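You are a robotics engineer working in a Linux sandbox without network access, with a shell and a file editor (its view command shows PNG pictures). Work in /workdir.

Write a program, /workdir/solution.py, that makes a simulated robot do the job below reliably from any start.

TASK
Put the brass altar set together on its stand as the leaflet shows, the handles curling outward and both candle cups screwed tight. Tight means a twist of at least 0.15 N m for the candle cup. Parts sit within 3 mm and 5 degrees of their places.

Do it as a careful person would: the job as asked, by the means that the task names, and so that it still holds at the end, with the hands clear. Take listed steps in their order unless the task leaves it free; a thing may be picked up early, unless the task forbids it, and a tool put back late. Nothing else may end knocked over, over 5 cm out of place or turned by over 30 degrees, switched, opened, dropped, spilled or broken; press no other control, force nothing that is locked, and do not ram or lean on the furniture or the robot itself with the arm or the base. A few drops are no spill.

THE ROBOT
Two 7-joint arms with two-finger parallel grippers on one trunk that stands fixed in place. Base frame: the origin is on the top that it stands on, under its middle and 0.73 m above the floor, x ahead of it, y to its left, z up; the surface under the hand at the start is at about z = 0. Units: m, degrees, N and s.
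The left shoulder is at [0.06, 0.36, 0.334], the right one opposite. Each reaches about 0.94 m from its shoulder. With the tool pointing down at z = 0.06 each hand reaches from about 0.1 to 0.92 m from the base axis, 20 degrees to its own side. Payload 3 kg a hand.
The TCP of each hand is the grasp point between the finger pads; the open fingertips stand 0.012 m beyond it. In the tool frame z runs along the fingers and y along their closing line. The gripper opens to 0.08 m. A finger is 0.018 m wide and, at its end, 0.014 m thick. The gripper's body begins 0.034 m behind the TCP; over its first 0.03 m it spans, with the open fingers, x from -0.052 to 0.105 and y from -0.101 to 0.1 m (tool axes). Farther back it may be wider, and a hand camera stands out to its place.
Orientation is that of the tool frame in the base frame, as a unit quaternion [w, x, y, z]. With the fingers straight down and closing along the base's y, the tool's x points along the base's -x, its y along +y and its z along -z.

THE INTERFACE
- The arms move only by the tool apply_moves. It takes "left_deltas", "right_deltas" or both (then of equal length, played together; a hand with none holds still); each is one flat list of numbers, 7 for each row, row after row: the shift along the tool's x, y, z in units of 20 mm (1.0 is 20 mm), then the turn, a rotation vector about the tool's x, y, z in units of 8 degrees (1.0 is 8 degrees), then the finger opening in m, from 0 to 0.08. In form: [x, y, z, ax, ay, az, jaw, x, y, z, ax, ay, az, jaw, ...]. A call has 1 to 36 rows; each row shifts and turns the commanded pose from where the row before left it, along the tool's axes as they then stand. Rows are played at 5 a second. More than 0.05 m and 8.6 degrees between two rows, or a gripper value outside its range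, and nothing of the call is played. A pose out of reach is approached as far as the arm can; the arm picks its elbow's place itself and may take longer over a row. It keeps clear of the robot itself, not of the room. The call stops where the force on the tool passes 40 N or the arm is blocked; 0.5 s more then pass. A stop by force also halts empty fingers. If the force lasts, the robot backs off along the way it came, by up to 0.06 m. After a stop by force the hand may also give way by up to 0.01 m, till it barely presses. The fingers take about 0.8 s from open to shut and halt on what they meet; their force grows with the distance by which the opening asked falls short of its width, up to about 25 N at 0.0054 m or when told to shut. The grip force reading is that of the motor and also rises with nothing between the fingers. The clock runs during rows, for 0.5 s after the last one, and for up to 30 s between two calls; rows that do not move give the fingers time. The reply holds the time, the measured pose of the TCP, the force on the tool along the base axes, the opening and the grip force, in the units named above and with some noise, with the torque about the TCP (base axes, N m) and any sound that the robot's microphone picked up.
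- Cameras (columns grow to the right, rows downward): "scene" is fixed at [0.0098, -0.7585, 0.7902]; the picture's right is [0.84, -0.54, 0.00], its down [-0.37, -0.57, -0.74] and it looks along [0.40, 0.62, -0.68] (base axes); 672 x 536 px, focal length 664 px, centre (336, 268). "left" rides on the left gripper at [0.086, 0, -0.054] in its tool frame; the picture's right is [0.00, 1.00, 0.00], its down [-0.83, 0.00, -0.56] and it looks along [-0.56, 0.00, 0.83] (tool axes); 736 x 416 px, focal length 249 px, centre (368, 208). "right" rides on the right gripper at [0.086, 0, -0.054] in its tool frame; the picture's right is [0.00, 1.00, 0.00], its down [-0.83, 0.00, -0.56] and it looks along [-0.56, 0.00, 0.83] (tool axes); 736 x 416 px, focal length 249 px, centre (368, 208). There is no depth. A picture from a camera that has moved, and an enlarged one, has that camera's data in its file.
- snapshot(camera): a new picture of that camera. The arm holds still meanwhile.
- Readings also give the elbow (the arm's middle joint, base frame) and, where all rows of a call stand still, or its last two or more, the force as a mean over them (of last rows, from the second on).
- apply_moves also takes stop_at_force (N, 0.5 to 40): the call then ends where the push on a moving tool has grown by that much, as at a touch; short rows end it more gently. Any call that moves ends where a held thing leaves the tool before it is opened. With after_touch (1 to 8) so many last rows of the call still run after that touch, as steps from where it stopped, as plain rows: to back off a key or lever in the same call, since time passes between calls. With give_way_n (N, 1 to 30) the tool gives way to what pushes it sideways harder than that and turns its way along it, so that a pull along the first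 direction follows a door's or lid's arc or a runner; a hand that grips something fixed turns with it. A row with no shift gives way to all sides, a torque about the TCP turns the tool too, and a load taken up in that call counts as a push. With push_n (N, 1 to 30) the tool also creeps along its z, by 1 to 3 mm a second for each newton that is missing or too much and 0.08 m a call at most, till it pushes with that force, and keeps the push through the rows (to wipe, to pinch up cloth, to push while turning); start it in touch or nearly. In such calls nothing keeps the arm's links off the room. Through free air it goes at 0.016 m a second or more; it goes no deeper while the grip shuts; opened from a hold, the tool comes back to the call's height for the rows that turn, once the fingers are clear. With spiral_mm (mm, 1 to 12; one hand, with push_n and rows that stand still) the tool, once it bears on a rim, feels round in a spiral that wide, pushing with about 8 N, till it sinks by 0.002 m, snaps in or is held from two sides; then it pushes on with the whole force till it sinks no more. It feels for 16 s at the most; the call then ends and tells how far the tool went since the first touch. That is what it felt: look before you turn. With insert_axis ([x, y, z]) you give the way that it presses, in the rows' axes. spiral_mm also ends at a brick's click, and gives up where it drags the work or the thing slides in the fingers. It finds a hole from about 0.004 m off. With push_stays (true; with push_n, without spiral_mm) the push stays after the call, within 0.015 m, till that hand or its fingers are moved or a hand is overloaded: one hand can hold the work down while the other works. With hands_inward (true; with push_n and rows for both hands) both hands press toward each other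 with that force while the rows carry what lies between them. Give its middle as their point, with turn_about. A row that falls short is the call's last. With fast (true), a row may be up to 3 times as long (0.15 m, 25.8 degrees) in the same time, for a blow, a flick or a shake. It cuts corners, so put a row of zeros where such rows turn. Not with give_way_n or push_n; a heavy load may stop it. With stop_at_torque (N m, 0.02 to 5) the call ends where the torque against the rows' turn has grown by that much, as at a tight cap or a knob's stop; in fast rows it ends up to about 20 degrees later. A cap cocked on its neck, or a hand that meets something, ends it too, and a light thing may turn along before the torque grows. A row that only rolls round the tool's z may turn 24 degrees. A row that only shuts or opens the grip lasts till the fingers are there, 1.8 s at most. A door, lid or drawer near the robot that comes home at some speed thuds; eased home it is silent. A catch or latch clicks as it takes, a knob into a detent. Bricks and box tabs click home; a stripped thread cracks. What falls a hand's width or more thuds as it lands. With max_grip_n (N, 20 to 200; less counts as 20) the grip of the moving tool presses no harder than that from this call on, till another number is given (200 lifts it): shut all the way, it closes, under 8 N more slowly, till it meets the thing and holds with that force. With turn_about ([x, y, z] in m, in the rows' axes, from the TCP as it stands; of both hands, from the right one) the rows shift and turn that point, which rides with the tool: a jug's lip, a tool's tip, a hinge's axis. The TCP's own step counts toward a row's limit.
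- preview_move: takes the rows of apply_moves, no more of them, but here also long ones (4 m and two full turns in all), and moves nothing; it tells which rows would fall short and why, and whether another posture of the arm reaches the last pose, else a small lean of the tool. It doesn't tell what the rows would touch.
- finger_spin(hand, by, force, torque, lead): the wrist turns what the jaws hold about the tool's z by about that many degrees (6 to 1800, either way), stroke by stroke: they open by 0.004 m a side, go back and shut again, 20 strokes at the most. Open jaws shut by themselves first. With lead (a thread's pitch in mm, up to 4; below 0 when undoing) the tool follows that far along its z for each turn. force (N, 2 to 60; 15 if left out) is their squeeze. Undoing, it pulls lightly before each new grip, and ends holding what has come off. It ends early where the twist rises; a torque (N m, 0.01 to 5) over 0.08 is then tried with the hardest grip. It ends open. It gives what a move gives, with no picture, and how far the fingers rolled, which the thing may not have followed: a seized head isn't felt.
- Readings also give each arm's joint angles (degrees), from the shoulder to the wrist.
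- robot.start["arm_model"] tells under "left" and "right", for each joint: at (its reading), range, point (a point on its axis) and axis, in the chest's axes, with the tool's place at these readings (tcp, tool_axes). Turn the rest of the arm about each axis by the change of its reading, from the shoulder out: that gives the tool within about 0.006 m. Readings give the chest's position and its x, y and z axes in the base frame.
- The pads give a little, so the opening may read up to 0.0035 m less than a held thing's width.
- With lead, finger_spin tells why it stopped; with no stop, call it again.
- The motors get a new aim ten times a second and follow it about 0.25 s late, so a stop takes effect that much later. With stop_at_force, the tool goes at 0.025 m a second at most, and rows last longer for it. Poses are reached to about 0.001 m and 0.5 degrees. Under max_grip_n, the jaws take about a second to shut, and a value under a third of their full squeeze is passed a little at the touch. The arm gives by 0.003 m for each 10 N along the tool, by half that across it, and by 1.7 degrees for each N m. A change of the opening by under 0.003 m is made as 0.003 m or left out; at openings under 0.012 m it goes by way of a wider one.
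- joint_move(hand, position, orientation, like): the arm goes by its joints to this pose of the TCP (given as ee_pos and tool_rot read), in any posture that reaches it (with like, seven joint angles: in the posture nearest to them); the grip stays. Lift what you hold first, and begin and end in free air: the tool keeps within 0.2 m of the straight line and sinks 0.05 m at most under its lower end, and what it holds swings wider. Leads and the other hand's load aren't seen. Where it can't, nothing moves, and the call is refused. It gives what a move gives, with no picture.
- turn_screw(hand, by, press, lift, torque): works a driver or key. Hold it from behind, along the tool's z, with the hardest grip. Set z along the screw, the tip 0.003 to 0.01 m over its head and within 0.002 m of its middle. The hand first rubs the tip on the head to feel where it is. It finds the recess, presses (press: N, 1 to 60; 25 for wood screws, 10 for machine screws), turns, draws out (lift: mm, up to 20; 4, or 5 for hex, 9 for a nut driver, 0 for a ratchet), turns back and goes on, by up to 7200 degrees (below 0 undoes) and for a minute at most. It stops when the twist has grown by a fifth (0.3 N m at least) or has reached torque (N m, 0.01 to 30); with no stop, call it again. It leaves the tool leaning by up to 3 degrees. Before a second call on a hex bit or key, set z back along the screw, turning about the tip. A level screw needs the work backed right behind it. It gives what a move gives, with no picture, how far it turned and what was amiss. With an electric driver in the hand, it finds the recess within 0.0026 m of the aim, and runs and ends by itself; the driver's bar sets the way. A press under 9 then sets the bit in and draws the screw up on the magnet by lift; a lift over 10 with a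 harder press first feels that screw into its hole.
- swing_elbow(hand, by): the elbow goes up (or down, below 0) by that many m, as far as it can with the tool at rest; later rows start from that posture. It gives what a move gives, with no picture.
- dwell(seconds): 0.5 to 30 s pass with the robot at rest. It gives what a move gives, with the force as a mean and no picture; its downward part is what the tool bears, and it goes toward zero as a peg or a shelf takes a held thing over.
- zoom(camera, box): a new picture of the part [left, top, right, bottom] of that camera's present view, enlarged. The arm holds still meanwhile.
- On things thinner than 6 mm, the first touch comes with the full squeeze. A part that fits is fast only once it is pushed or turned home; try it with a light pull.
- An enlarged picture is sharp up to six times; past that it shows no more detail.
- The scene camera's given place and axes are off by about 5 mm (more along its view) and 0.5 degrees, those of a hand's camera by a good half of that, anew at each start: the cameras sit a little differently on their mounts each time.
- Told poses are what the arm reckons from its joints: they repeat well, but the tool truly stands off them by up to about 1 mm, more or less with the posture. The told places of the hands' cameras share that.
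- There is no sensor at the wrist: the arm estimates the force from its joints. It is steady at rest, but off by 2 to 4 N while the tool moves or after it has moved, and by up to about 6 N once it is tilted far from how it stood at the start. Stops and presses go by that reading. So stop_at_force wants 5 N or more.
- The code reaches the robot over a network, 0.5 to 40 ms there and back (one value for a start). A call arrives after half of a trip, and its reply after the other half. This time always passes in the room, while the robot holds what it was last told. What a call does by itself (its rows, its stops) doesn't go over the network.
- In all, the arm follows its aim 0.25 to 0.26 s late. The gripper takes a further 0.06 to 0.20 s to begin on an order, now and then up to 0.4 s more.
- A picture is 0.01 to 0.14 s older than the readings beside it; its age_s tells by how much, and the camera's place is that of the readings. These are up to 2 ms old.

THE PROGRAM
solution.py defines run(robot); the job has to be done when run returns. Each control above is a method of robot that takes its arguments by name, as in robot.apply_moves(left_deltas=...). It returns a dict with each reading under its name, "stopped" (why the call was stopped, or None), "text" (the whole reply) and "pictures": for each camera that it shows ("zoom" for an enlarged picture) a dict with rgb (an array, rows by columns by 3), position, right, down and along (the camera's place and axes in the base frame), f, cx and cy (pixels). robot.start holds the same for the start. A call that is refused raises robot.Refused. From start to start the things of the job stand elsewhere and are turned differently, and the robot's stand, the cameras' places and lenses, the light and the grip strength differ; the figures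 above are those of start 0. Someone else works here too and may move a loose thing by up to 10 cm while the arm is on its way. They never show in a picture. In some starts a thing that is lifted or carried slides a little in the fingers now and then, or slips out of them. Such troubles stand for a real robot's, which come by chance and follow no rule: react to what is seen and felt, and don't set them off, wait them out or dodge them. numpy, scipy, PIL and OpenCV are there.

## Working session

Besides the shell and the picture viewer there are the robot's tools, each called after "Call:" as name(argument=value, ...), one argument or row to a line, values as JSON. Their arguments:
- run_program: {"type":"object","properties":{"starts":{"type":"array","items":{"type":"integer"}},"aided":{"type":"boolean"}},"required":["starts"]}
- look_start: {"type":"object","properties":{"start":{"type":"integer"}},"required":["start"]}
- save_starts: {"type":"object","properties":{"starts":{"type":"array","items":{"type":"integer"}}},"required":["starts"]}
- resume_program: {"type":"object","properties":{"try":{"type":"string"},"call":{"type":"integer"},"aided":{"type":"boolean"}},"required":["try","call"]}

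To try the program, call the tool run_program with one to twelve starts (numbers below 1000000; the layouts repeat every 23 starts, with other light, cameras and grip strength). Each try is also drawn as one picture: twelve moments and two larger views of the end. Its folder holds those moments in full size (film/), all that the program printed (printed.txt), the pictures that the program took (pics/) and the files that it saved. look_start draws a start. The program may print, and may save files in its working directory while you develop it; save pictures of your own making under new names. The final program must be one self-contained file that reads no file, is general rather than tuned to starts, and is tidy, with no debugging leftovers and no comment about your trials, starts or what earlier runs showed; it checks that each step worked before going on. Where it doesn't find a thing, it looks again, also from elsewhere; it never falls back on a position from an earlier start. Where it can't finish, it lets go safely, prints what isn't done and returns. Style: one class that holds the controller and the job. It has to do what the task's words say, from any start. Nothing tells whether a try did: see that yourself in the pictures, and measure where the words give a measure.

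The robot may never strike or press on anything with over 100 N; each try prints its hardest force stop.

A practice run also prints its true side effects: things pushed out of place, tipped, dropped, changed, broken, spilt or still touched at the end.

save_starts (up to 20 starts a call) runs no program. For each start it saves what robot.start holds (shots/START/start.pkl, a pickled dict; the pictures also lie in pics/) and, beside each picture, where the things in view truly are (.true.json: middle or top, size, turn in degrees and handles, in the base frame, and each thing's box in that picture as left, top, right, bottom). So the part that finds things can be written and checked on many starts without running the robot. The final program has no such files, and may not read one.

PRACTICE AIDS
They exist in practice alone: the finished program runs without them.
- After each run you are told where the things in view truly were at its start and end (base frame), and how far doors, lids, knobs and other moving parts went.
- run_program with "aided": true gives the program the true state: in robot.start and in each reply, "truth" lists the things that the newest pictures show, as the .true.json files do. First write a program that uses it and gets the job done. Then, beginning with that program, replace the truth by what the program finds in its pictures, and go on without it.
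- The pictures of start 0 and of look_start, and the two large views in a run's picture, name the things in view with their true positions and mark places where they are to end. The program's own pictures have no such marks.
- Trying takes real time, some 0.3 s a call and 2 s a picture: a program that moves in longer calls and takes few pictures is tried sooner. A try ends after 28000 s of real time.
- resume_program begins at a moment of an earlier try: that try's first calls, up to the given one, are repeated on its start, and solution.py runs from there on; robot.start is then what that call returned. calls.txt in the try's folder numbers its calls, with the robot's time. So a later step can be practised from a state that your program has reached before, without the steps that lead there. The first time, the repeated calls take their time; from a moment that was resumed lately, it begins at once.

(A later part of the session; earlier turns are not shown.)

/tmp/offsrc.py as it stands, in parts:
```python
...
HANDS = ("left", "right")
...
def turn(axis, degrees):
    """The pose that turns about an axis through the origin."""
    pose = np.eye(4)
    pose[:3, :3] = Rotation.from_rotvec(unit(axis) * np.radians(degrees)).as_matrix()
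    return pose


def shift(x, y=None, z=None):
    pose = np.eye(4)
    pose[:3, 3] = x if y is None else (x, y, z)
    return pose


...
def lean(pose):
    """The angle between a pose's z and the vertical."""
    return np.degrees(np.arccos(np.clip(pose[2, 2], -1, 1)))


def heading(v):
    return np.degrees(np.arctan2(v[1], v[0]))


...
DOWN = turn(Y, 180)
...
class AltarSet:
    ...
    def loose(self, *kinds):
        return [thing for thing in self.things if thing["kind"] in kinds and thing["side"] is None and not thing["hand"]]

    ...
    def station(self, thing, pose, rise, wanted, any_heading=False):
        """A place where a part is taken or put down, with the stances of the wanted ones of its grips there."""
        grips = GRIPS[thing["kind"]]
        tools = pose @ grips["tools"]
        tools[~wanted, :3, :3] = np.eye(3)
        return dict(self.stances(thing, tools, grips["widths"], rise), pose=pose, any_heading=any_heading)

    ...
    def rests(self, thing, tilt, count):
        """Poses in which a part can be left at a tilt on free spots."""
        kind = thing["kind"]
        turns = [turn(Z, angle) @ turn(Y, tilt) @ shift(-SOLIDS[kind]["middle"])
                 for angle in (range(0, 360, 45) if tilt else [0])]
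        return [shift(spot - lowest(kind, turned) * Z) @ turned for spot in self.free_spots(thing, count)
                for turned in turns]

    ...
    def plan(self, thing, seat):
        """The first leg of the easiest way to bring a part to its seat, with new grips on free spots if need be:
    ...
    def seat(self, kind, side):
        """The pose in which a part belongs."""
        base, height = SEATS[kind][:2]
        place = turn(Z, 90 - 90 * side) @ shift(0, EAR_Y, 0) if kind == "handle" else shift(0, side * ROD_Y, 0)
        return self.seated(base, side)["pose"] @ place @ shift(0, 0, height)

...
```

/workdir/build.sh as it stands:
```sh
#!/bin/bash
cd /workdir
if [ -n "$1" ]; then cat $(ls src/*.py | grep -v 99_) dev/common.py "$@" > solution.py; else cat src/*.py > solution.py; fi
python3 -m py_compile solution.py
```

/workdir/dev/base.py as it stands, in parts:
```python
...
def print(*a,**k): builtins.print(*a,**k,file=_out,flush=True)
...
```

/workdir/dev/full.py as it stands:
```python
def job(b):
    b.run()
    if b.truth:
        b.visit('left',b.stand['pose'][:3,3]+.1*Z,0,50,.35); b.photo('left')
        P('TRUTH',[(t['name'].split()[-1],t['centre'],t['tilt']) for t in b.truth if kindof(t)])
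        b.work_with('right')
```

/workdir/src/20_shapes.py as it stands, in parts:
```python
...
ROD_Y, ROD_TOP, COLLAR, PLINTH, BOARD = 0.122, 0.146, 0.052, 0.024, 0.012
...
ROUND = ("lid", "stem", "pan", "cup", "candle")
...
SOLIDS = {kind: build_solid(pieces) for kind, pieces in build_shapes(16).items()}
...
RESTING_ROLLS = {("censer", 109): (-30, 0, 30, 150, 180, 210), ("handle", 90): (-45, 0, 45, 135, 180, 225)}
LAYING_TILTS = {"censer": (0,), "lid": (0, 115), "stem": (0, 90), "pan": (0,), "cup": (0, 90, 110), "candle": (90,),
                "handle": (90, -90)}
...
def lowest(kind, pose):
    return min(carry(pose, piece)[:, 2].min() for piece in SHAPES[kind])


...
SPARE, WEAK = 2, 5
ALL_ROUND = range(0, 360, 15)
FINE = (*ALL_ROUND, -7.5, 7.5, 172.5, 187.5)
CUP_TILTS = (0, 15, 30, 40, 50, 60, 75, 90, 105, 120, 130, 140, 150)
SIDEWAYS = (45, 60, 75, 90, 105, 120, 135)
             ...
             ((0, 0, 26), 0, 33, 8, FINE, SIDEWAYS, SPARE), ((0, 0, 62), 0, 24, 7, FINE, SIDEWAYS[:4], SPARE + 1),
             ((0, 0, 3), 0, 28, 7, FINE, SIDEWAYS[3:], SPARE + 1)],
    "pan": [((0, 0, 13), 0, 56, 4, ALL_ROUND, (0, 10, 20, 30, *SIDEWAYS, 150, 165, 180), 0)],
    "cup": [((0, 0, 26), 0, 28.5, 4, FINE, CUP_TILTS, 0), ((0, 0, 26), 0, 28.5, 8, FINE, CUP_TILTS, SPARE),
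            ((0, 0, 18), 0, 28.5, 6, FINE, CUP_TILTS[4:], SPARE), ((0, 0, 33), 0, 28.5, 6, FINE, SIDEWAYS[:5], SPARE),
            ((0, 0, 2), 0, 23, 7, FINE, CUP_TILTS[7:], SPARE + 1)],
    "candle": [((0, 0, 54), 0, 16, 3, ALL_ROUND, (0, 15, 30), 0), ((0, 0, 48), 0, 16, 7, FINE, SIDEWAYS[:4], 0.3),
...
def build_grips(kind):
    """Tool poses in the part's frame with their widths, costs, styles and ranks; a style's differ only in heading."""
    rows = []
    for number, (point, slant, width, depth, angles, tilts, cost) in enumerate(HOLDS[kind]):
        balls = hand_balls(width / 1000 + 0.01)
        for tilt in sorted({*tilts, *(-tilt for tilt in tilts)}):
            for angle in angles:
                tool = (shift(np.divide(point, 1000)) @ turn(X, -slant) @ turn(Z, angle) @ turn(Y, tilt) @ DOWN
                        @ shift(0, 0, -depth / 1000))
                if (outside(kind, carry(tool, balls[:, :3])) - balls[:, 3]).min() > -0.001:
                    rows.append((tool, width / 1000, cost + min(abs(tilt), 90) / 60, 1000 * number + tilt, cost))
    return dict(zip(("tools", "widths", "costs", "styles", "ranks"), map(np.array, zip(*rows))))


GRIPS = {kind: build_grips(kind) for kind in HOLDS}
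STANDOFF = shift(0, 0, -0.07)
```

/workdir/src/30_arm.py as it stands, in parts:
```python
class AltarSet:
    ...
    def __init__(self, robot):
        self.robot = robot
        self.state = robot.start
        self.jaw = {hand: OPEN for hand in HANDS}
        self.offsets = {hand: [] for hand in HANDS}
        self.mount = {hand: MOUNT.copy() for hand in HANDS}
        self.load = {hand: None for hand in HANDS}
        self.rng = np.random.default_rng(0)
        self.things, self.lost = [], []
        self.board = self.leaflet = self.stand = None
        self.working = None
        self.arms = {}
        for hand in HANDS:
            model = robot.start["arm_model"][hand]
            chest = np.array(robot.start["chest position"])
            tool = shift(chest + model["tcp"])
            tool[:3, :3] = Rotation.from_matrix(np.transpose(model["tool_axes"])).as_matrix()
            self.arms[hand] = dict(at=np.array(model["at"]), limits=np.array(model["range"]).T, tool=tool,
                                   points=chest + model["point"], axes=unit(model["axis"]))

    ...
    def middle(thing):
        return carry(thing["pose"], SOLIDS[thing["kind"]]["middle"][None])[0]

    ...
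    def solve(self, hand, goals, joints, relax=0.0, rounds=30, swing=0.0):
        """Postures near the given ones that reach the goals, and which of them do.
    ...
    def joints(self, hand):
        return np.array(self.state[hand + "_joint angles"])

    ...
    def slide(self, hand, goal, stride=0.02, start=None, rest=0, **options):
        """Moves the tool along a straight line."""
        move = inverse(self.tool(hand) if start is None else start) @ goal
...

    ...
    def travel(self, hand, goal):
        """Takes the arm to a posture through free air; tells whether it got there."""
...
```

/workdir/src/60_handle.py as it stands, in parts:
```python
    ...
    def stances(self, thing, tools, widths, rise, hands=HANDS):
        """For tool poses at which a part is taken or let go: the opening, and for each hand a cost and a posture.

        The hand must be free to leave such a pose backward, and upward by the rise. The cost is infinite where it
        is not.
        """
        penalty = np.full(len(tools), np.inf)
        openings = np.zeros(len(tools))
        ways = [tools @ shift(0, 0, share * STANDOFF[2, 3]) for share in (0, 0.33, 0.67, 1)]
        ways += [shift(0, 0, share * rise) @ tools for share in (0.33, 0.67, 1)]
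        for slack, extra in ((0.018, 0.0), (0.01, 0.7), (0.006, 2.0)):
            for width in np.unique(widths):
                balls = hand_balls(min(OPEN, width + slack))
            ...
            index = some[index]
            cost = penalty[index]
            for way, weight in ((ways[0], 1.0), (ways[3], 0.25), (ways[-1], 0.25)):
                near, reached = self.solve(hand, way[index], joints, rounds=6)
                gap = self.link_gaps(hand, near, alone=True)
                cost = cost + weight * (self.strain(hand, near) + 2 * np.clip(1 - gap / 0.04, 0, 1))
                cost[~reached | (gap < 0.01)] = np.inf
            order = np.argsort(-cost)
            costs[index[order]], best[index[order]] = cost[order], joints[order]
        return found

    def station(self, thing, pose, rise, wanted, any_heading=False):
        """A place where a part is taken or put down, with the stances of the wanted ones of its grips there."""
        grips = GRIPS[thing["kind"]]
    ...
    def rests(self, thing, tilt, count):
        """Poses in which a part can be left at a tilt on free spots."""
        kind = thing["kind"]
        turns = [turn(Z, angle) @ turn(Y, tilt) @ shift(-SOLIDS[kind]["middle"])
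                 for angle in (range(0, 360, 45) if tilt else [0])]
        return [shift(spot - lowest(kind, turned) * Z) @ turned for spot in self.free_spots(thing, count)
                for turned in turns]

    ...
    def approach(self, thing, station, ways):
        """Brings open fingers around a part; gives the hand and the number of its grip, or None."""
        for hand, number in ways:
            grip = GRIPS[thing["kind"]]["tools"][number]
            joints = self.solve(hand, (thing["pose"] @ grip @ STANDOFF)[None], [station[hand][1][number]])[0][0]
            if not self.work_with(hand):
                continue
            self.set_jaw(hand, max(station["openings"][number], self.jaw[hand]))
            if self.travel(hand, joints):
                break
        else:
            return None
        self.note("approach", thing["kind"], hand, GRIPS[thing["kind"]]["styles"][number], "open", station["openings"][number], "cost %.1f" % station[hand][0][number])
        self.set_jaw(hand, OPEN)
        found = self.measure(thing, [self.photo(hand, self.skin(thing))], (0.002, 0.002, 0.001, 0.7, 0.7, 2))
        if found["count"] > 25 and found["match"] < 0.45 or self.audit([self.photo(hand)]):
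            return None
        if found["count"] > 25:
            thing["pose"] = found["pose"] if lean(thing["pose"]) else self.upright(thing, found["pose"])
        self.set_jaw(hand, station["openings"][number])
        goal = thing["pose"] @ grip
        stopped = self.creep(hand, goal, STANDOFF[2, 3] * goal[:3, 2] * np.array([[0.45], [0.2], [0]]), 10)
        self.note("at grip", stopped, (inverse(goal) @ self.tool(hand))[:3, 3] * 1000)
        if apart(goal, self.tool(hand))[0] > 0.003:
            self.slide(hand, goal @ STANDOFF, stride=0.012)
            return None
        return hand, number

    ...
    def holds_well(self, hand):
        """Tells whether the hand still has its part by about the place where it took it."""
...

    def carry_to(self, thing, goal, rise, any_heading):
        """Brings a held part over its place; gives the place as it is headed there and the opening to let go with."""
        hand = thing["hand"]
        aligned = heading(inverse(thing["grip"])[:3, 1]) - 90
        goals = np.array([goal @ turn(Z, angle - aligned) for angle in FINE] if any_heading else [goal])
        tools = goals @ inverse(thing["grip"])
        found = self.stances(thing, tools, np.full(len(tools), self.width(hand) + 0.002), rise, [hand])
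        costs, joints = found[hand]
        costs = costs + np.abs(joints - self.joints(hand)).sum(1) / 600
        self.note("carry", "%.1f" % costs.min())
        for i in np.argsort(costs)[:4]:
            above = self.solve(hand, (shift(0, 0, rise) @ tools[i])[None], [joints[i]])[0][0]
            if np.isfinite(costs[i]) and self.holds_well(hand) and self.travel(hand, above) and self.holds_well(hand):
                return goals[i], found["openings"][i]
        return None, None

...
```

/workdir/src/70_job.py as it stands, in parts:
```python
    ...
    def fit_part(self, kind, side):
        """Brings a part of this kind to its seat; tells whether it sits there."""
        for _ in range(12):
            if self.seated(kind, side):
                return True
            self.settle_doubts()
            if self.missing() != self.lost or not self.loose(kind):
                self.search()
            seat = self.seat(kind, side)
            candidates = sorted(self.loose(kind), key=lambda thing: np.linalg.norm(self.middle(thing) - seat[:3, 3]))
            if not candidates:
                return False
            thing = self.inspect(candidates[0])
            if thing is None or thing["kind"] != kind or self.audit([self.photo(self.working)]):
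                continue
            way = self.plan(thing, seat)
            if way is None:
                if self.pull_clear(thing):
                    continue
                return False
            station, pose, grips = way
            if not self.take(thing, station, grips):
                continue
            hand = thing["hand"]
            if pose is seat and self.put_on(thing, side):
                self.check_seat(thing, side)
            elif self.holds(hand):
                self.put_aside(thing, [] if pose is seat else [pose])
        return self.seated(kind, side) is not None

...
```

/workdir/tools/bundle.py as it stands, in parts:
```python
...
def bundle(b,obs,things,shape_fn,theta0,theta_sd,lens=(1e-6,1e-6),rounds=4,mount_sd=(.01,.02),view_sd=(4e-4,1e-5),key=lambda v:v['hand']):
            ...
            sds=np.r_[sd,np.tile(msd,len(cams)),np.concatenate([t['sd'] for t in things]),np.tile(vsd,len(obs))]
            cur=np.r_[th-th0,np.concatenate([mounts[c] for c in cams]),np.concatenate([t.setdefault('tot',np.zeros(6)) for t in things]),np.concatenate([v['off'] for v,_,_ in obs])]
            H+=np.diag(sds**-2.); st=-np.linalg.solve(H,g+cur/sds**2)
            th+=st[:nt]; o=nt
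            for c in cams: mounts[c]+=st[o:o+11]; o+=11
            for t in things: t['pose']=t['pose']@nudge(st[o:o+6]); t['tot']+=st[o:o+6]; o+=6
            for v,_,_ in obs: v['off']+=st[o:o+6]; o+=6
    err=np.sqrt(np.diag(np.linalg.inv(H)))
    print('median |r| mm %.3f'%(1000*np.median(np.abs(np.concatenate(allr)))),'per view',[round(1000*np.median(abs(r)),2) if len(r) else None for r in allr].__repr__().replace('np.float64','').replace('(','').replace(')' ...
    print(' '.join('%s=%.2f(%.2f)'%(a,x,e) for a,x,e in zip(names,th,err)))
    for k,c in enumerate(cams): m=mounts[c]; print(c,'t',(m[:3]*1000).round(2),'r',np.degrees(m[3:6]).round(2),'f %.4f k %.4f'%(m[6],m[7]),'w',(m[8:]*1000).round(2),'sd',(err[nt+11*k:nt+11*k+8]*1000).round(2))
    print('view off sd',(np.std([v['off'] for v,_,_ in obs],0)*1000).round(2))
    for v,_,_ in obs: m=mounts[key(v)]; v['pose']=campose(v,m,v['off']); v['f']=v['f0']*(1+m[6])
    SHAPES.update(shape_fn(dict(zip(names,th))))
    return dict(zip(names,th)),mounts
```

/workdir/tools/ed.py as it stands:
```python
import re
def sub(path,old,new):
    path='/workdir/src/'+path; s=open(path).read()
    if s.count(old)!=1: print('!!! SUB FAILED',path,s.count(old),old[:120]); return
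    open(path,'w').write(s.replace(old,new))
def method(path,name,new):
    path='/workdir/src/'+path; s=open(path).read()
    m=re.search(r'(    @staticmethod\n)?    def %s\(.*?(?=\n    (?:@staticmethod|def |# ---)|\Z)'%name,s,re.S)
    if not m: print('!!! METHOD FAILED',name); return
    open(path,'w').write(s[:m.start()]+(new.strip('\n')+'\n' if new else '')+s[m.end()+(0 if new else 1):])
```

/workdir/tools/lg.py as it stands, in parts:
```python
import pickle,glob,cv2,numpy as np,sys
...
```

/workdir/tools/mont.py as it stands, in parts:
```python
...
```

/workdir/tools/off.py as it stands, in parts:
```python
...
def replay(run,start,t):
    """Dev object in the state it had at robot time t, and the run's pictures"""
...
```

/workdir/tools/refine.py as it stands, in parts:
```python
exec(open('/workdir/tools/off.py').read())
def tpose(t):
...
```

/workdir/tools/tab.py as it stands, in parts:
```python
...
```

```bash
cd /workdir; grep -v "spot\|measure" runs/027_start8/out.txt | cut -c1-190 | sed -n 3,60p
```

```text
[164 408] inspect cup [ 0.366 -0.258  0.025] 3 cup 0.75 0.91 [ 0.378 -0.243  0.026] lean 87.9 cup88 1159/0.75/1.00 cup88 1158/0.75/1.00 cup88 1157/0.75/1.00
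[184 432] inspect lid [0.22  0.374 0.041] 3 pan 0.94 0.96 [0.222 0.376 0.012] lean 0.2 pan0 3250/0.94/1.00 pan0 3249/0.94/1.00 pan0 3251/0.94/1.00
[208 458] inspect lid [ 0.187 -0.108  0.04 ] 3 lid 0.92 0.88 [ 0.189 -0.108  0.011] lean 0.7 lid1 2574/0.92/1.00 lid1 2574/0.92/1.00 lid1 2576/0.92/1.00
[208 458] ======= censer 0
[226 476] inspect censer [0.37  0.687 0.042] 3 censer 0.77 0.95 [0.344 0.645 0.058] lean 108.8 censer109 4559/0.77/0.71 censer109 4560/0.77/0.71 censer109 4558/0.77/0.71
[226 484] pull censer 6 [   0. -100.    0.] 0
[237 489] approach censer left 910 open 0.0305 cost 0.0
[244 496] at grip None [-0.611  0.186  0.198]
[253 508] pulled [ 0.7  1.2 -0.3] left [0.375 0.538 0.06 ] F [1.3, 9.7, -0.3] w 0.012 q [-22  14  -6 148   2  40  27] 
[264 524] inspect censer [0.37  0.588 0.041] 3 censer 0.78 0.95 [0.346 0.556 0.057] lean 108.8 censer109 6797/0.78/1.00 censer109 6797/0.78/1.00 censer109 6797/0.78/1.00
[264 529] plan censer 2 1 inf inf
[264 531] plan censer 2 4 inf inf
[264 531] plan censer 2 4 inf inf
[264 532] plan censer 5 1 inf inf
[264 534] plan censer 5 4 inf inf
[264 534] plan censer 5 4 inf inf
[264 542] pull censer 6 [-40.   0.   0.] 0
[284 553] approach censer left -90 open 0.06899999999999999 cost 0.1
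[291 559] at grip None [ 0.325 -0.093  0.181]
[298 571] pulled [ 0.2  0.4 -0.2] left [0.342 0.634 0.031] F [0.5, 1.7, 1.0] w 0.0512 q [-20  23 -20 141   9  39  15] 
[314 588] inspect censer [0.326 0.601 0.04 ] 3 censer 0.82 0.94 [0.306 0.556 0.057] lean 108.7 censer109 6812/0.82/1.00 censer109 6811/0.82/1.00 censer109 6812/0.82/1.00
[314 592] plan censer 2 1 inf inf
[314 594] plan censer 2 4 inf inf
[314 594] plan censer 2 4 inf inf
[314 595] plan censer 5 1 inf inf
[314 598] plan censer 5 4 inf inf
[314 598] plan censer 5 4 inf inf
[314 603] pull censer 6 [-40.   0.   0.] 0
[336 617] approach censer left -90 open 0.06899999999999999 cost 0.1
[343 623] at grip None [-0.716  0.285 -0.045]
[350 634] pulled [-0.   0.1  0.1] left [0.303 0.635 0.031] F [0.0, -0.3, 1.4] w 0.0512 q [-22  21 -22 146   6  36  13] 
[364 651] inspect censer [0.286 0.601 0.04 ] 3 censer 0.81 0.94 [0.266 0.557 0.057] lean 108.5 censer109 6841/0.81/1.00 censer109 6842/0.81/1.00 censer109 6842/0.81/1.00
[364 655] plan censer 2 1 inf inf
[364 657] plan censer 2 4 inf inf
[364 657] plan censer 2 4 inf inf
[364 658] plan censer 5 1 inf inf
[364 660] plan censer 5 4 inf inf
[364 660] plan censer 5 4 inf inf
[364 666] pull censer 6 [-40.   0.   0.] 0
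[387 681] approach censer left -90 open 0.06899999999999999 cost 0.1
[394 687] at grip None [ 0.106  0.239 -0.129]
[402 700] pulled [-0.6 -0.4  0.1] left [0.262 0.634 0.031] F [0.0, 0.3, 2.1] w 0.0512 q [-25  18 -24 152   3  32  11] 
[416 717] inspect censer [0.246 0.601 0.04 ] 3 censer 0.79 0.94 [0.225 0.556 0.057] lean 108.8 censer109 6748/0.79/1.00 censer109 6748/0.79/1.00 censer109 6748/0.79/1.00
[416 721] plan censer 2 1 inf inf
[416 723] plan censer 2 4 inf inf
[416 723] plan censer 2 4 inf inf
[416 725] plan censer 5 1 inf inf
[416 728] plan censer 5 4 inf inf
[416 728] plan censer 5 4 inf inf
[416 735] pull censer 6 [40.  0.  0.] 0
[438 747] approach censer left -90 open 0.06899999999999999 cost 0.1
[444 753] at grip None [-0.355  0.56  -0.481]
[451 765] pulled [ 0.2 -1.2  0. ] left [0.302 0.633 0.031] F [-1.4, 0.9, 1.4] w 0.0512 q [-35  19 -11 147  -2  35  18] 
[464 782] inspect censer [0.286 0.6   0.04 ] 3 censer 0.81 0.94 [0.265 0.556 0.057] lean 108.6 censer109 6814/0.81/1.00 censer109 6817/0.81/1.00 censer109 6817/0.81/1.00
[464 786] plan censer 2 1 inf inf
[464 788] plan censer 2 4 inf inf
[464 788] plan censer 2 4 inf inf
[464 789] plan censer 5 1 inf inf
```

```bash
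cd /workdir && tail -5 runs/027_start7/out.txt | cut -c1-200; python3 tools/lg.py 27 7 440 456 3 0.6
```

```text
[410 708] seat stem 1 [ 0.014 -0.368  0.037] lean 0.1
[410 708] ======= stem -1
[438 734] inspect stem [ 0.624 -0.152  0.015] 3 stem 0.94 0.91 [ 0.59  -0.15   0.014] lean 89.8 stem90 1819/0.94/1.00 stem90 1818/0.94/1.00 stem90 1819/0.93/1.00
[465 759] inspect stem [ 0.623 -0.152  0.015] 3 stem 0.94 0.91 [ 0.59  -0.15   0.015] lean 90.1 stem90 1818/0.94/1.00 stem90 1819/0.94/1.00 stem90 1817/0.93/1.00
TRUTH [('censer', [0.334, 0.094, 0.081], 0), ('handle', [0.335, 0.147, 0.13], 0), ('handle', [0.334, 0.042, 0.13], 0), ('lid', [0.334, 0.095, 0.152], 0), ('stem', [0.335, 0.217, 0.097], 0), ('pan', [0
```

View /workdir/pics/m1.png

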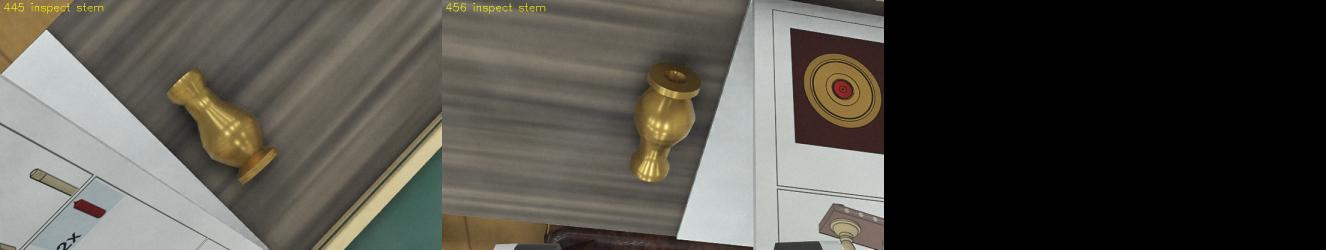

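```bash
cd /workdir && cat > /tmp/e1.py <<'E'
exec(open('tools/ed.py').read())
sub('20_shapes.py','''                tool = (shift(np.divide(point, 1000)) @ turn(X, -slant) @ turn(Z, angle) @ turn(Y, tilt) @ DOWN
                        @ shift(0, 0, -depth / 1000))
''','''                turned = turn(Z, angle) @ turn(X, -slant) if kind in ROUND else turn(X, -slant) @ turn(Z, angle)
                tool = shift(np.divide(point, 1000)) @ turned @ turn(Y, tilt) @ DOWN @ shift(0, 0, -depth / 1000)
''')
sub('20_shapes.py','''             ((0, 0, 3), 0, 28, 7, FINE, SIDEWAYS[3:], SPARE + 1)],''','''             ((0, 0, 3), 0, 28, 7, FINE, SIDEWAYS[3:], SPARE + 1), ((0, 0, 33), 90, 66, 4, FINE, (90,), SPARE + 1)],''')
sub('20_shapes.py','''            ((0, 0, 2), 0, 23, 7, FINE, CUP_TILTS[7:], SPARE + 1)],''','''            ((0, 0, 2), 0, 23, 7, FINE, CUP_TILTS[7:], SPARE + 1), ((0, 0, 18), 90, 36, 4, FINE, (90,), SPARE + 1)],''')
E
python3 /tmp/e1.py; cat > /tmp/a.py <<'E'
exec(open('/workdir/tools/off.py').read())
b,L=replay(27,7,466); th=b.loose('stem')[0]; g=GRIPS['stem']
w=b.plan(th,b.seat('stem',-1)); print(w and (w[1][:3,3],[(h,g['styles'][n],round(w[0][h][0][n],1)) for h,n in w[2]]))
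b,L=replay(27,8,265); th=b.loose('censer')[0]; g=GRIPS['censer']; W=g['ranks']<2
def sty(st): return {h:{int(s):round(float(st[h][0][g['styles']==s].min()),1) for s in np.unique(g['styles']) if np.isfinite(st[h][0][g['styles']==s].min())} for h in HANDS}
print('here',sty(b.station(th,th['pose'],.06,W)))
print('seat',sty(b.station(th,b.seat('censer',0),.032,W)))
for p in b.rests(th,0,12): print(p[:3,3],sty(b.station(th,p,.05,W&(abs(g['styles'])>50))))
E
python3 /tmp/a.py | sed 's/np.int64//g;s/np.float64//g'
```

```text
[465 2] plan stem 5 1 inf inf
[465 5] plan stem 5 4 inf inf
[465 13] plan stem 5 28 inf 10.5
(array([ 0.27 , -0.181,  0.029]), [('right', (5090), (1.3)), ('right', (4910), (1.3))])
here {'left': {-90: 0.1, -80: 3.7}, 'right': {}}
seat {'left': {-60: 0.0, -20: 0.5, -10: 1.8, 0: 3.9, 10: 1.8, 20: 0.5, 60: 0.0}, 'right': {-60: 0.1, -20: 0.0, -10: 0.0, 0: 0.0, 10: 0.0, 20: 0.0, 60: 0.1}}
[0.442 0.403 0.012] {'left': {-70: 0.7, -60: 0.0, 60: 0.0, 70: 0.0, 80: 0.0, 90: 1.0}, 'right': {-60: 1.9, 60: 1.5}}
[ 0.42  -0.117  0.012] {'left': {-60: 0.6, 60: 0.6, 70: 2.2, 80: 3.2}, 'right': {-70: 2.5, -60: 0.5, 60: 0.0, 70: 0.4, 80: 2.2}}
[0.363 0.423 0.012] {'left': {-70: 0.6, -60: 0.0, 60: 0.0, 70: 0.0, 80: 0.0, 90: 0.0}, 'right': {-60: 1.0, 60: 0.6, 70: 2.1}}
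[0.303 0.483 0.012] {'left': {-70: 0.5, -60: 0.0, 60: 0.0, 70: 0.0, 80: 0.0, 90: 0.5}, 'right': {}}
[ 0.219 -0.236  0.012] {'left': {-70: 0.7, -60: 0.2, 60: 0.1, 70: 0.2, 80: 3.1}, 'right': {-70: 0.4, -60: 0.1, 60: 0.0, 70: 0.0, 80: 0.1, 90: 0.3}}
```

```bash
cd /workdir && cat > /tmp/e1.py <<'E'
exec(open('tools/ed.py').read())
sub('20_shapes.py','''LAYING_TILTS = {"censer": (0,),''','''LAYING_TILTS = {"censer": (0, 109),''')
sub('60_handle.py','''        turns = [turn(Z, angle) @ turn(Y, tilt) @ shift(-SOLIDS[kind]["middle"])
''','''        roll = -heading(-thing["pose"][2]) if kind == "censer" and lean(thing["pose"]) > 45 else 0
        turns = [turn(Z, angle) @ turn(Y, tilt) @ turn(Z, roll) @ shift(-SOLIDS[kind]["middle"])
''')
E
python3 /tmp/e1.py; cat > /tmp/a.py <<'E'
exec(open('/workdir/tools/off.py').read())
b,L=replay(27,8,265); th=b.loose('censer')[0]; g=GRIPS['censer']
w=b.plan(th,b.seat('censer',0)); print(w and (w[1],[(h,g['styles'][n],round(w[0][h][0][n],1)) for h,n in w[2]]))
E
python3 /tmp/a.py | sed 's/np.int64//g;s/np.float64//g'; for s in 0 1 3 5 12 19; do echo == $s; grep -i "travel\|spiral\|LOST\|wrong\|refused\|gone\|pull\|lowered" runs/027_start$s/out.txt | cut -c1-150 | head -20; done
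```

```text
[264 1] plan censer 2 1 inf inf
[264 4] plan censer 2 4 inf inf
[264 6] plan censer 2 28 inf 5.4
(array([[ 0.514,  0.537,  0.669,  0.328],
       [-0.1  , -0.737,  0.669,  0.389],
       [ 0.852, -0.411, -0.326,  0.072],
       [ 0.   ,  0.   ,  0.   ,  1.   ]]), [('left', (-90), (0.1))])
== 0
== 1
[176 434] pull censer 6 [-20.     34.641   0.   ] 40
[217 464] pulled [0.166 1.371 0.6  ] left [0.567 0.388 0.086] F [-0.6, -0.8, 5.9] w 0.0125 q [-20  28   4 124  53  59 -32] 
== 3
[406 726] travel stopped: stopped (left hand): the held thing left the tool; the commanded pose is now the measured one
[406 726] LOST stem
[499 817] LOST stem
[714 1067] travel refused: it found no way there; nothing moved
[744 1097] travel refused: it found no way there; nothing moved
[774 1130] travel refused: it found no way there; nothing moved
[978 1454] spiral [-1.648  1.404 -0.017]  stopped in row 3 (left hand): it sank and bears again, or is held from two sides; the commanded pose is now 
== 5
[179 434] pull censer 6 [-34.641  20.      0.   ] 40
[206 455] pulled [ 0.078  0.011 -0.1  ] left [0.592 0.376 0.061] F [-0.1, -2.0, -0.2] w 0.0118 q [-20  26  16 132   7  21   2] 
== 12
[169 422] pull censer 6 [ 0. 70.  0.] 40
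[195 442] pulled [-0.038  0.41   0.2  ] left [0.586 0.447 0.087] F [-1.4, -3.4, 0.3] w 0.0121 q [-19  23   5 129  52  34 -32] 
== 19
[180 442] pull censer 6 [-34.641  20.      0.   ] 40
[207 464] pulled [-0.077 -0.743  0.1  ] left [0.535 0.425 0.074] F [-0.7, 0.9, 0.2] w 0.012 q [  2  18  -8 141   6  20  12] 
[482 812] spiral [-1.444  1.401  0.436]  left [0.288 0.221 0.092] F [0.6, -1.3, 0.0] w 0.0326 q [  4  12   1 155  46  69  11] 
```

```bash
cd /workdir && awk -F'[][ ]' '$2>=395 && $2<=520' runs/027_start3/out.txt | cut -c1-170; echo ...; awk -F'[][ ]' '$2>=690 && $2<=800' runs/027_start3/out.txt | cut -c1-170
```

```text
[396 712] measure stem 0.95 164 [ 0.254  0.219 -0.01 ] 0.1
[401 717] at grip None [-0.121 -0.141 -0.277]
[404 722] lifted left [ 0.403 -0.248  0.138] F [0.6, -0.9, -2.8] w 0.0201 q [  61   33    0  114   -1    3 -179] 
[404 722] in hand stem 0.88 128 foot [-0.66   0.192 -0.228] [-0.052 -0.748 -0.029] w 0.0201
[404 723] carry 0.5
[406 726] travel stopped: stopped (left hand): the held thing left the tool; the commanded pose is now the measured one
[406 726] LOST stem
[446 763] spot [ 0.357 -0.17   0.024] stem 0.60 0.82 2 stem90 1358/0.60/1.00 stem90 1361/0.59/1.00 stem90 1137/0.35/1.00
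[463 779] inspect stem [ 0.355 -0.163  0.028] 3 stem 0.94 0.92 [ 0.368 -0.193  0.027] lean 89.9 stem90 2104/0.94/1.00 stem90 2106/0.94/1.00 stem90 2103/0.94/1.00
[475 791] inspect stem [ 0.356 -0.163  0.027] 3 stem 0.95 0.91 [ 0.368 -0.193  0.027] lean 89.8 stem90 2055/0.95/1.00 stem90 2055/0.95/1.00 stem90 2055/0.95/1.00
[475 794] plan stem 2 1 2.6 2.6
[490 805] approach stem right 940 open 0.051000000000000004 cost 0.5
[491 807] measure stem 1.00 251 [-0.003 -0.319 -0.004] 0.2
[496 811] at grip None [-0.113 -0.008  0.096]
[499 817] lifted right [ 0.358 -0.168  0.09 ] F [2.6, 0.6, 1.3] w 0.0 q [ 42   6  -1 155 -47  40 -29] stopped in row 7 (right hand): the held thing left the tool; the com
[499 817] LOST stem
...
[698 1047] inspect cup [0.344 0.401 0.026] 3 cup 0.87 0.91 [0.353 0.384 0.025] lean 89.7 cup90 1178/0.87/1.00 cup90 1178/0.84/1.00 cup90 1176/0.84/1.00
[698 1053] plan cup 2 1 7.6 7.6
[698 1056] plan cup 2 4 7.6 7.6
[714 1067] travel refused: it found no way there; nothing moved
[731 1083] inspect cup [0.341 0.398 0.025] 3 cup 0.87 0.90 [0.353 0.385 0.025] lean 89.6 cup90 1152/0.87/1.00 cup90 1153/0.86/1.00 cup90 1151/0.86/1.00
[731 1086] plan cup 2 1 7.6 7.6
[731 1088] plan cup 2 4 7.6 7.6
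[744 1097] travel refused: it found no way there; nothing moved
[760 1111] inspect cup [0.341 0.398 0.025] 3 cup 0.85 0.91 [0.353 0.385 0.026] lean 90.2 cup90 1176/0.85/1.00 cup90 1175/0.85/1.00 cup90 1175/0.85/1.00
[760 1119] plan cup 5 1 7.4 7.4
[760 1122] plan cup 5 4 7.4 7.4
[774 1130] travel refused: it found no way there; nothing moved
[781 1136] approach cup left 1090 open 0.0385 cost 3.9
[782 1137] measure cup 0.69 168 [-0.109  0.299 -0.141] 0.1
[788 1142] at grip None [-0.099  0.119 -0.612]
[790 1147] lifted left [0.338 0.406 0.093] F [0.0, -1.0, -2.2] w 0.0267 q [  9  -6 -22 168  10  31 -70] 
[790 1147] in hand cup 0.81 91 foot [ 0.097  0.363 -0.293] [-0.009 -0.019 -0.031] w 0.0267
[790 1147] carry 0.5
[797 1157] in hand cup 0.95 55 foot [ 0.041  0.003 -0.034] [-0.001 -0.003 -0.001] w 0.0267
[797 1157] measure stand 0.98 44 [-0.166  0.342 -0.096] 0.0
```

```bash
cd /workdir && cat > /tmp/e1.py <<'E'
exec(open('tools/ed.py').read())
sub('30_arm.py','''self.things, self.lost = [], []''','''self.things, self.lost, self.failures = [], [], []''')
sub('60_handle.py','''            costs[index[order]], best[index[order]] = cost[order], joints[order]
''','''            costs[index[order]], best[index[order]] = cost[order], joints[order]
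            for tool in (tool for arm, tool in self.failures if arm == hand):
                differences = np.linalg.norm((tools - tool)[:, :3], axis=1)
                costs[(differences < (0.2, 0.2, 0.2, 0.015)).all(1)] = np.inf
''')
sub('60_handle.py','''        The hand must be free to leave such a pose backward, and upward by the rise. The cost is infinite where it
        is not.''','''        The hand must be free to leave such a pose backward, and upward by the rise. The cost is infinite where it
        is not, and where the hand has failed to get there.''')
sub('60_handle.py','''            if self.travel(hand, joints):
                break
        else:''','''            if self.travel(hand, joints):
                break
            self.failures.append((hand, thing["pose"] @ grip))
        else:''')
sub('60_handle.py','''            self.slide(hand, goal @ STANDOFF, stride=0.012)
            return None''','''            self.failures.append((hand, goal))
            self.slide(hand, goal @ STANDOFF, stride=0.012)
            return None''')
sub('60_handle.py','''        for i in np.argsort(costs)[:4]:
            above = self.solve(hand, (shift(0, 0, rise) @ tools[i])[None], [joints[i]])[0][0]
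            if np.isfinite(costs[i]) and self.holds_well(hand) and self.travel(hand, above) and self.holds_well(hand):
                return goals[i], found["openings"][i]
''','''        for i in np.argsort(costs)[:min(4, np.isfinite(costs).sum())]:
            above = self.solve(hand, (shift(0, 0, rise) @ tools[i])[None], [joints[i]])[0][0]
            arrived = self.holds_well(hand) and self.travel(hand, above)
            if not self.holds_well(hand):
                break
            if arrived:
                return goals[i], found["openings"][i]
            self.failures.append((hand, tools[i]))
''')
sub('70_job.py','''        for _ in range(12):
''','''        self.failures = []
        for _ in range(12):
''')
sub('20_shapes.py','''"stem": (0, 90), "pan": (0,), "cup": (0, 90, 110)''','''"stem": (0, 90), "pan": (0, 85), "cup": (0, 90, 110)''')
sub('20_shapes.py','''(0, 10, 20, 30, *SIDEWAYS, 150, 165, 180), 0)],''','''(0, 10, 20, 30, *SIDEWAYS, 150, 165, 180), 0),
            ((0, 0, 13), 0, 56, 8, ALL_ROUND, (125, 130, 135, 140, 145), SPARE)],''')
E
python3 /tmp/e1.py; cat > /tmp/a.py <<'E'
exec(open('/workdir/tools/off.py').read())
b,L=replay(24,11,540); b.lost=[];b.failures=[]; g=GRIPS['pan']
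for th in b.loose('pan'):
    p=b.middle(th); R=turn(Y,180)@shift(-SOLIDS['pan']['middle']); p[2]=BOARD; p0=th['pose']; th['pose']=shift(p-lowest('pan',R)*Z)@R
    w=b.plan(th,b.seat('pan',1)); print(w and (w[1][:3,3],lean(w[1]),[(h,g['styles'][n],round(w[0][h][0][n],1)) for h,n in w[2]])); th['pose']=p0
E
python3 /tmp/a.py | sed 's/np.int64//g;s/np.float64//g'
```

```text
None
None
```

```bash
cd /workdir && cat > /tmp/e1.py <<'E'
exec(open('tools/ed.py').read())
sub('20_shapes.py','''"pan": (0, 85),''','''"pan": (0,),''')
sub('20_shapes.py','''(0, 10, 20, 30, *SIDEWAYS, 150, 165, 180), 0),
            ((0, 0, 13), 0, 56, 8, ALL_ROUND, (125, 130, 135, 140, 145), SPARE)],''','''(0, 10, 20, 30, 45, 60, 75, 90), 0)],''')
E
python3 /tmp/e1.py; ./build.sh dev/full.py
```

```text
(no output)
```

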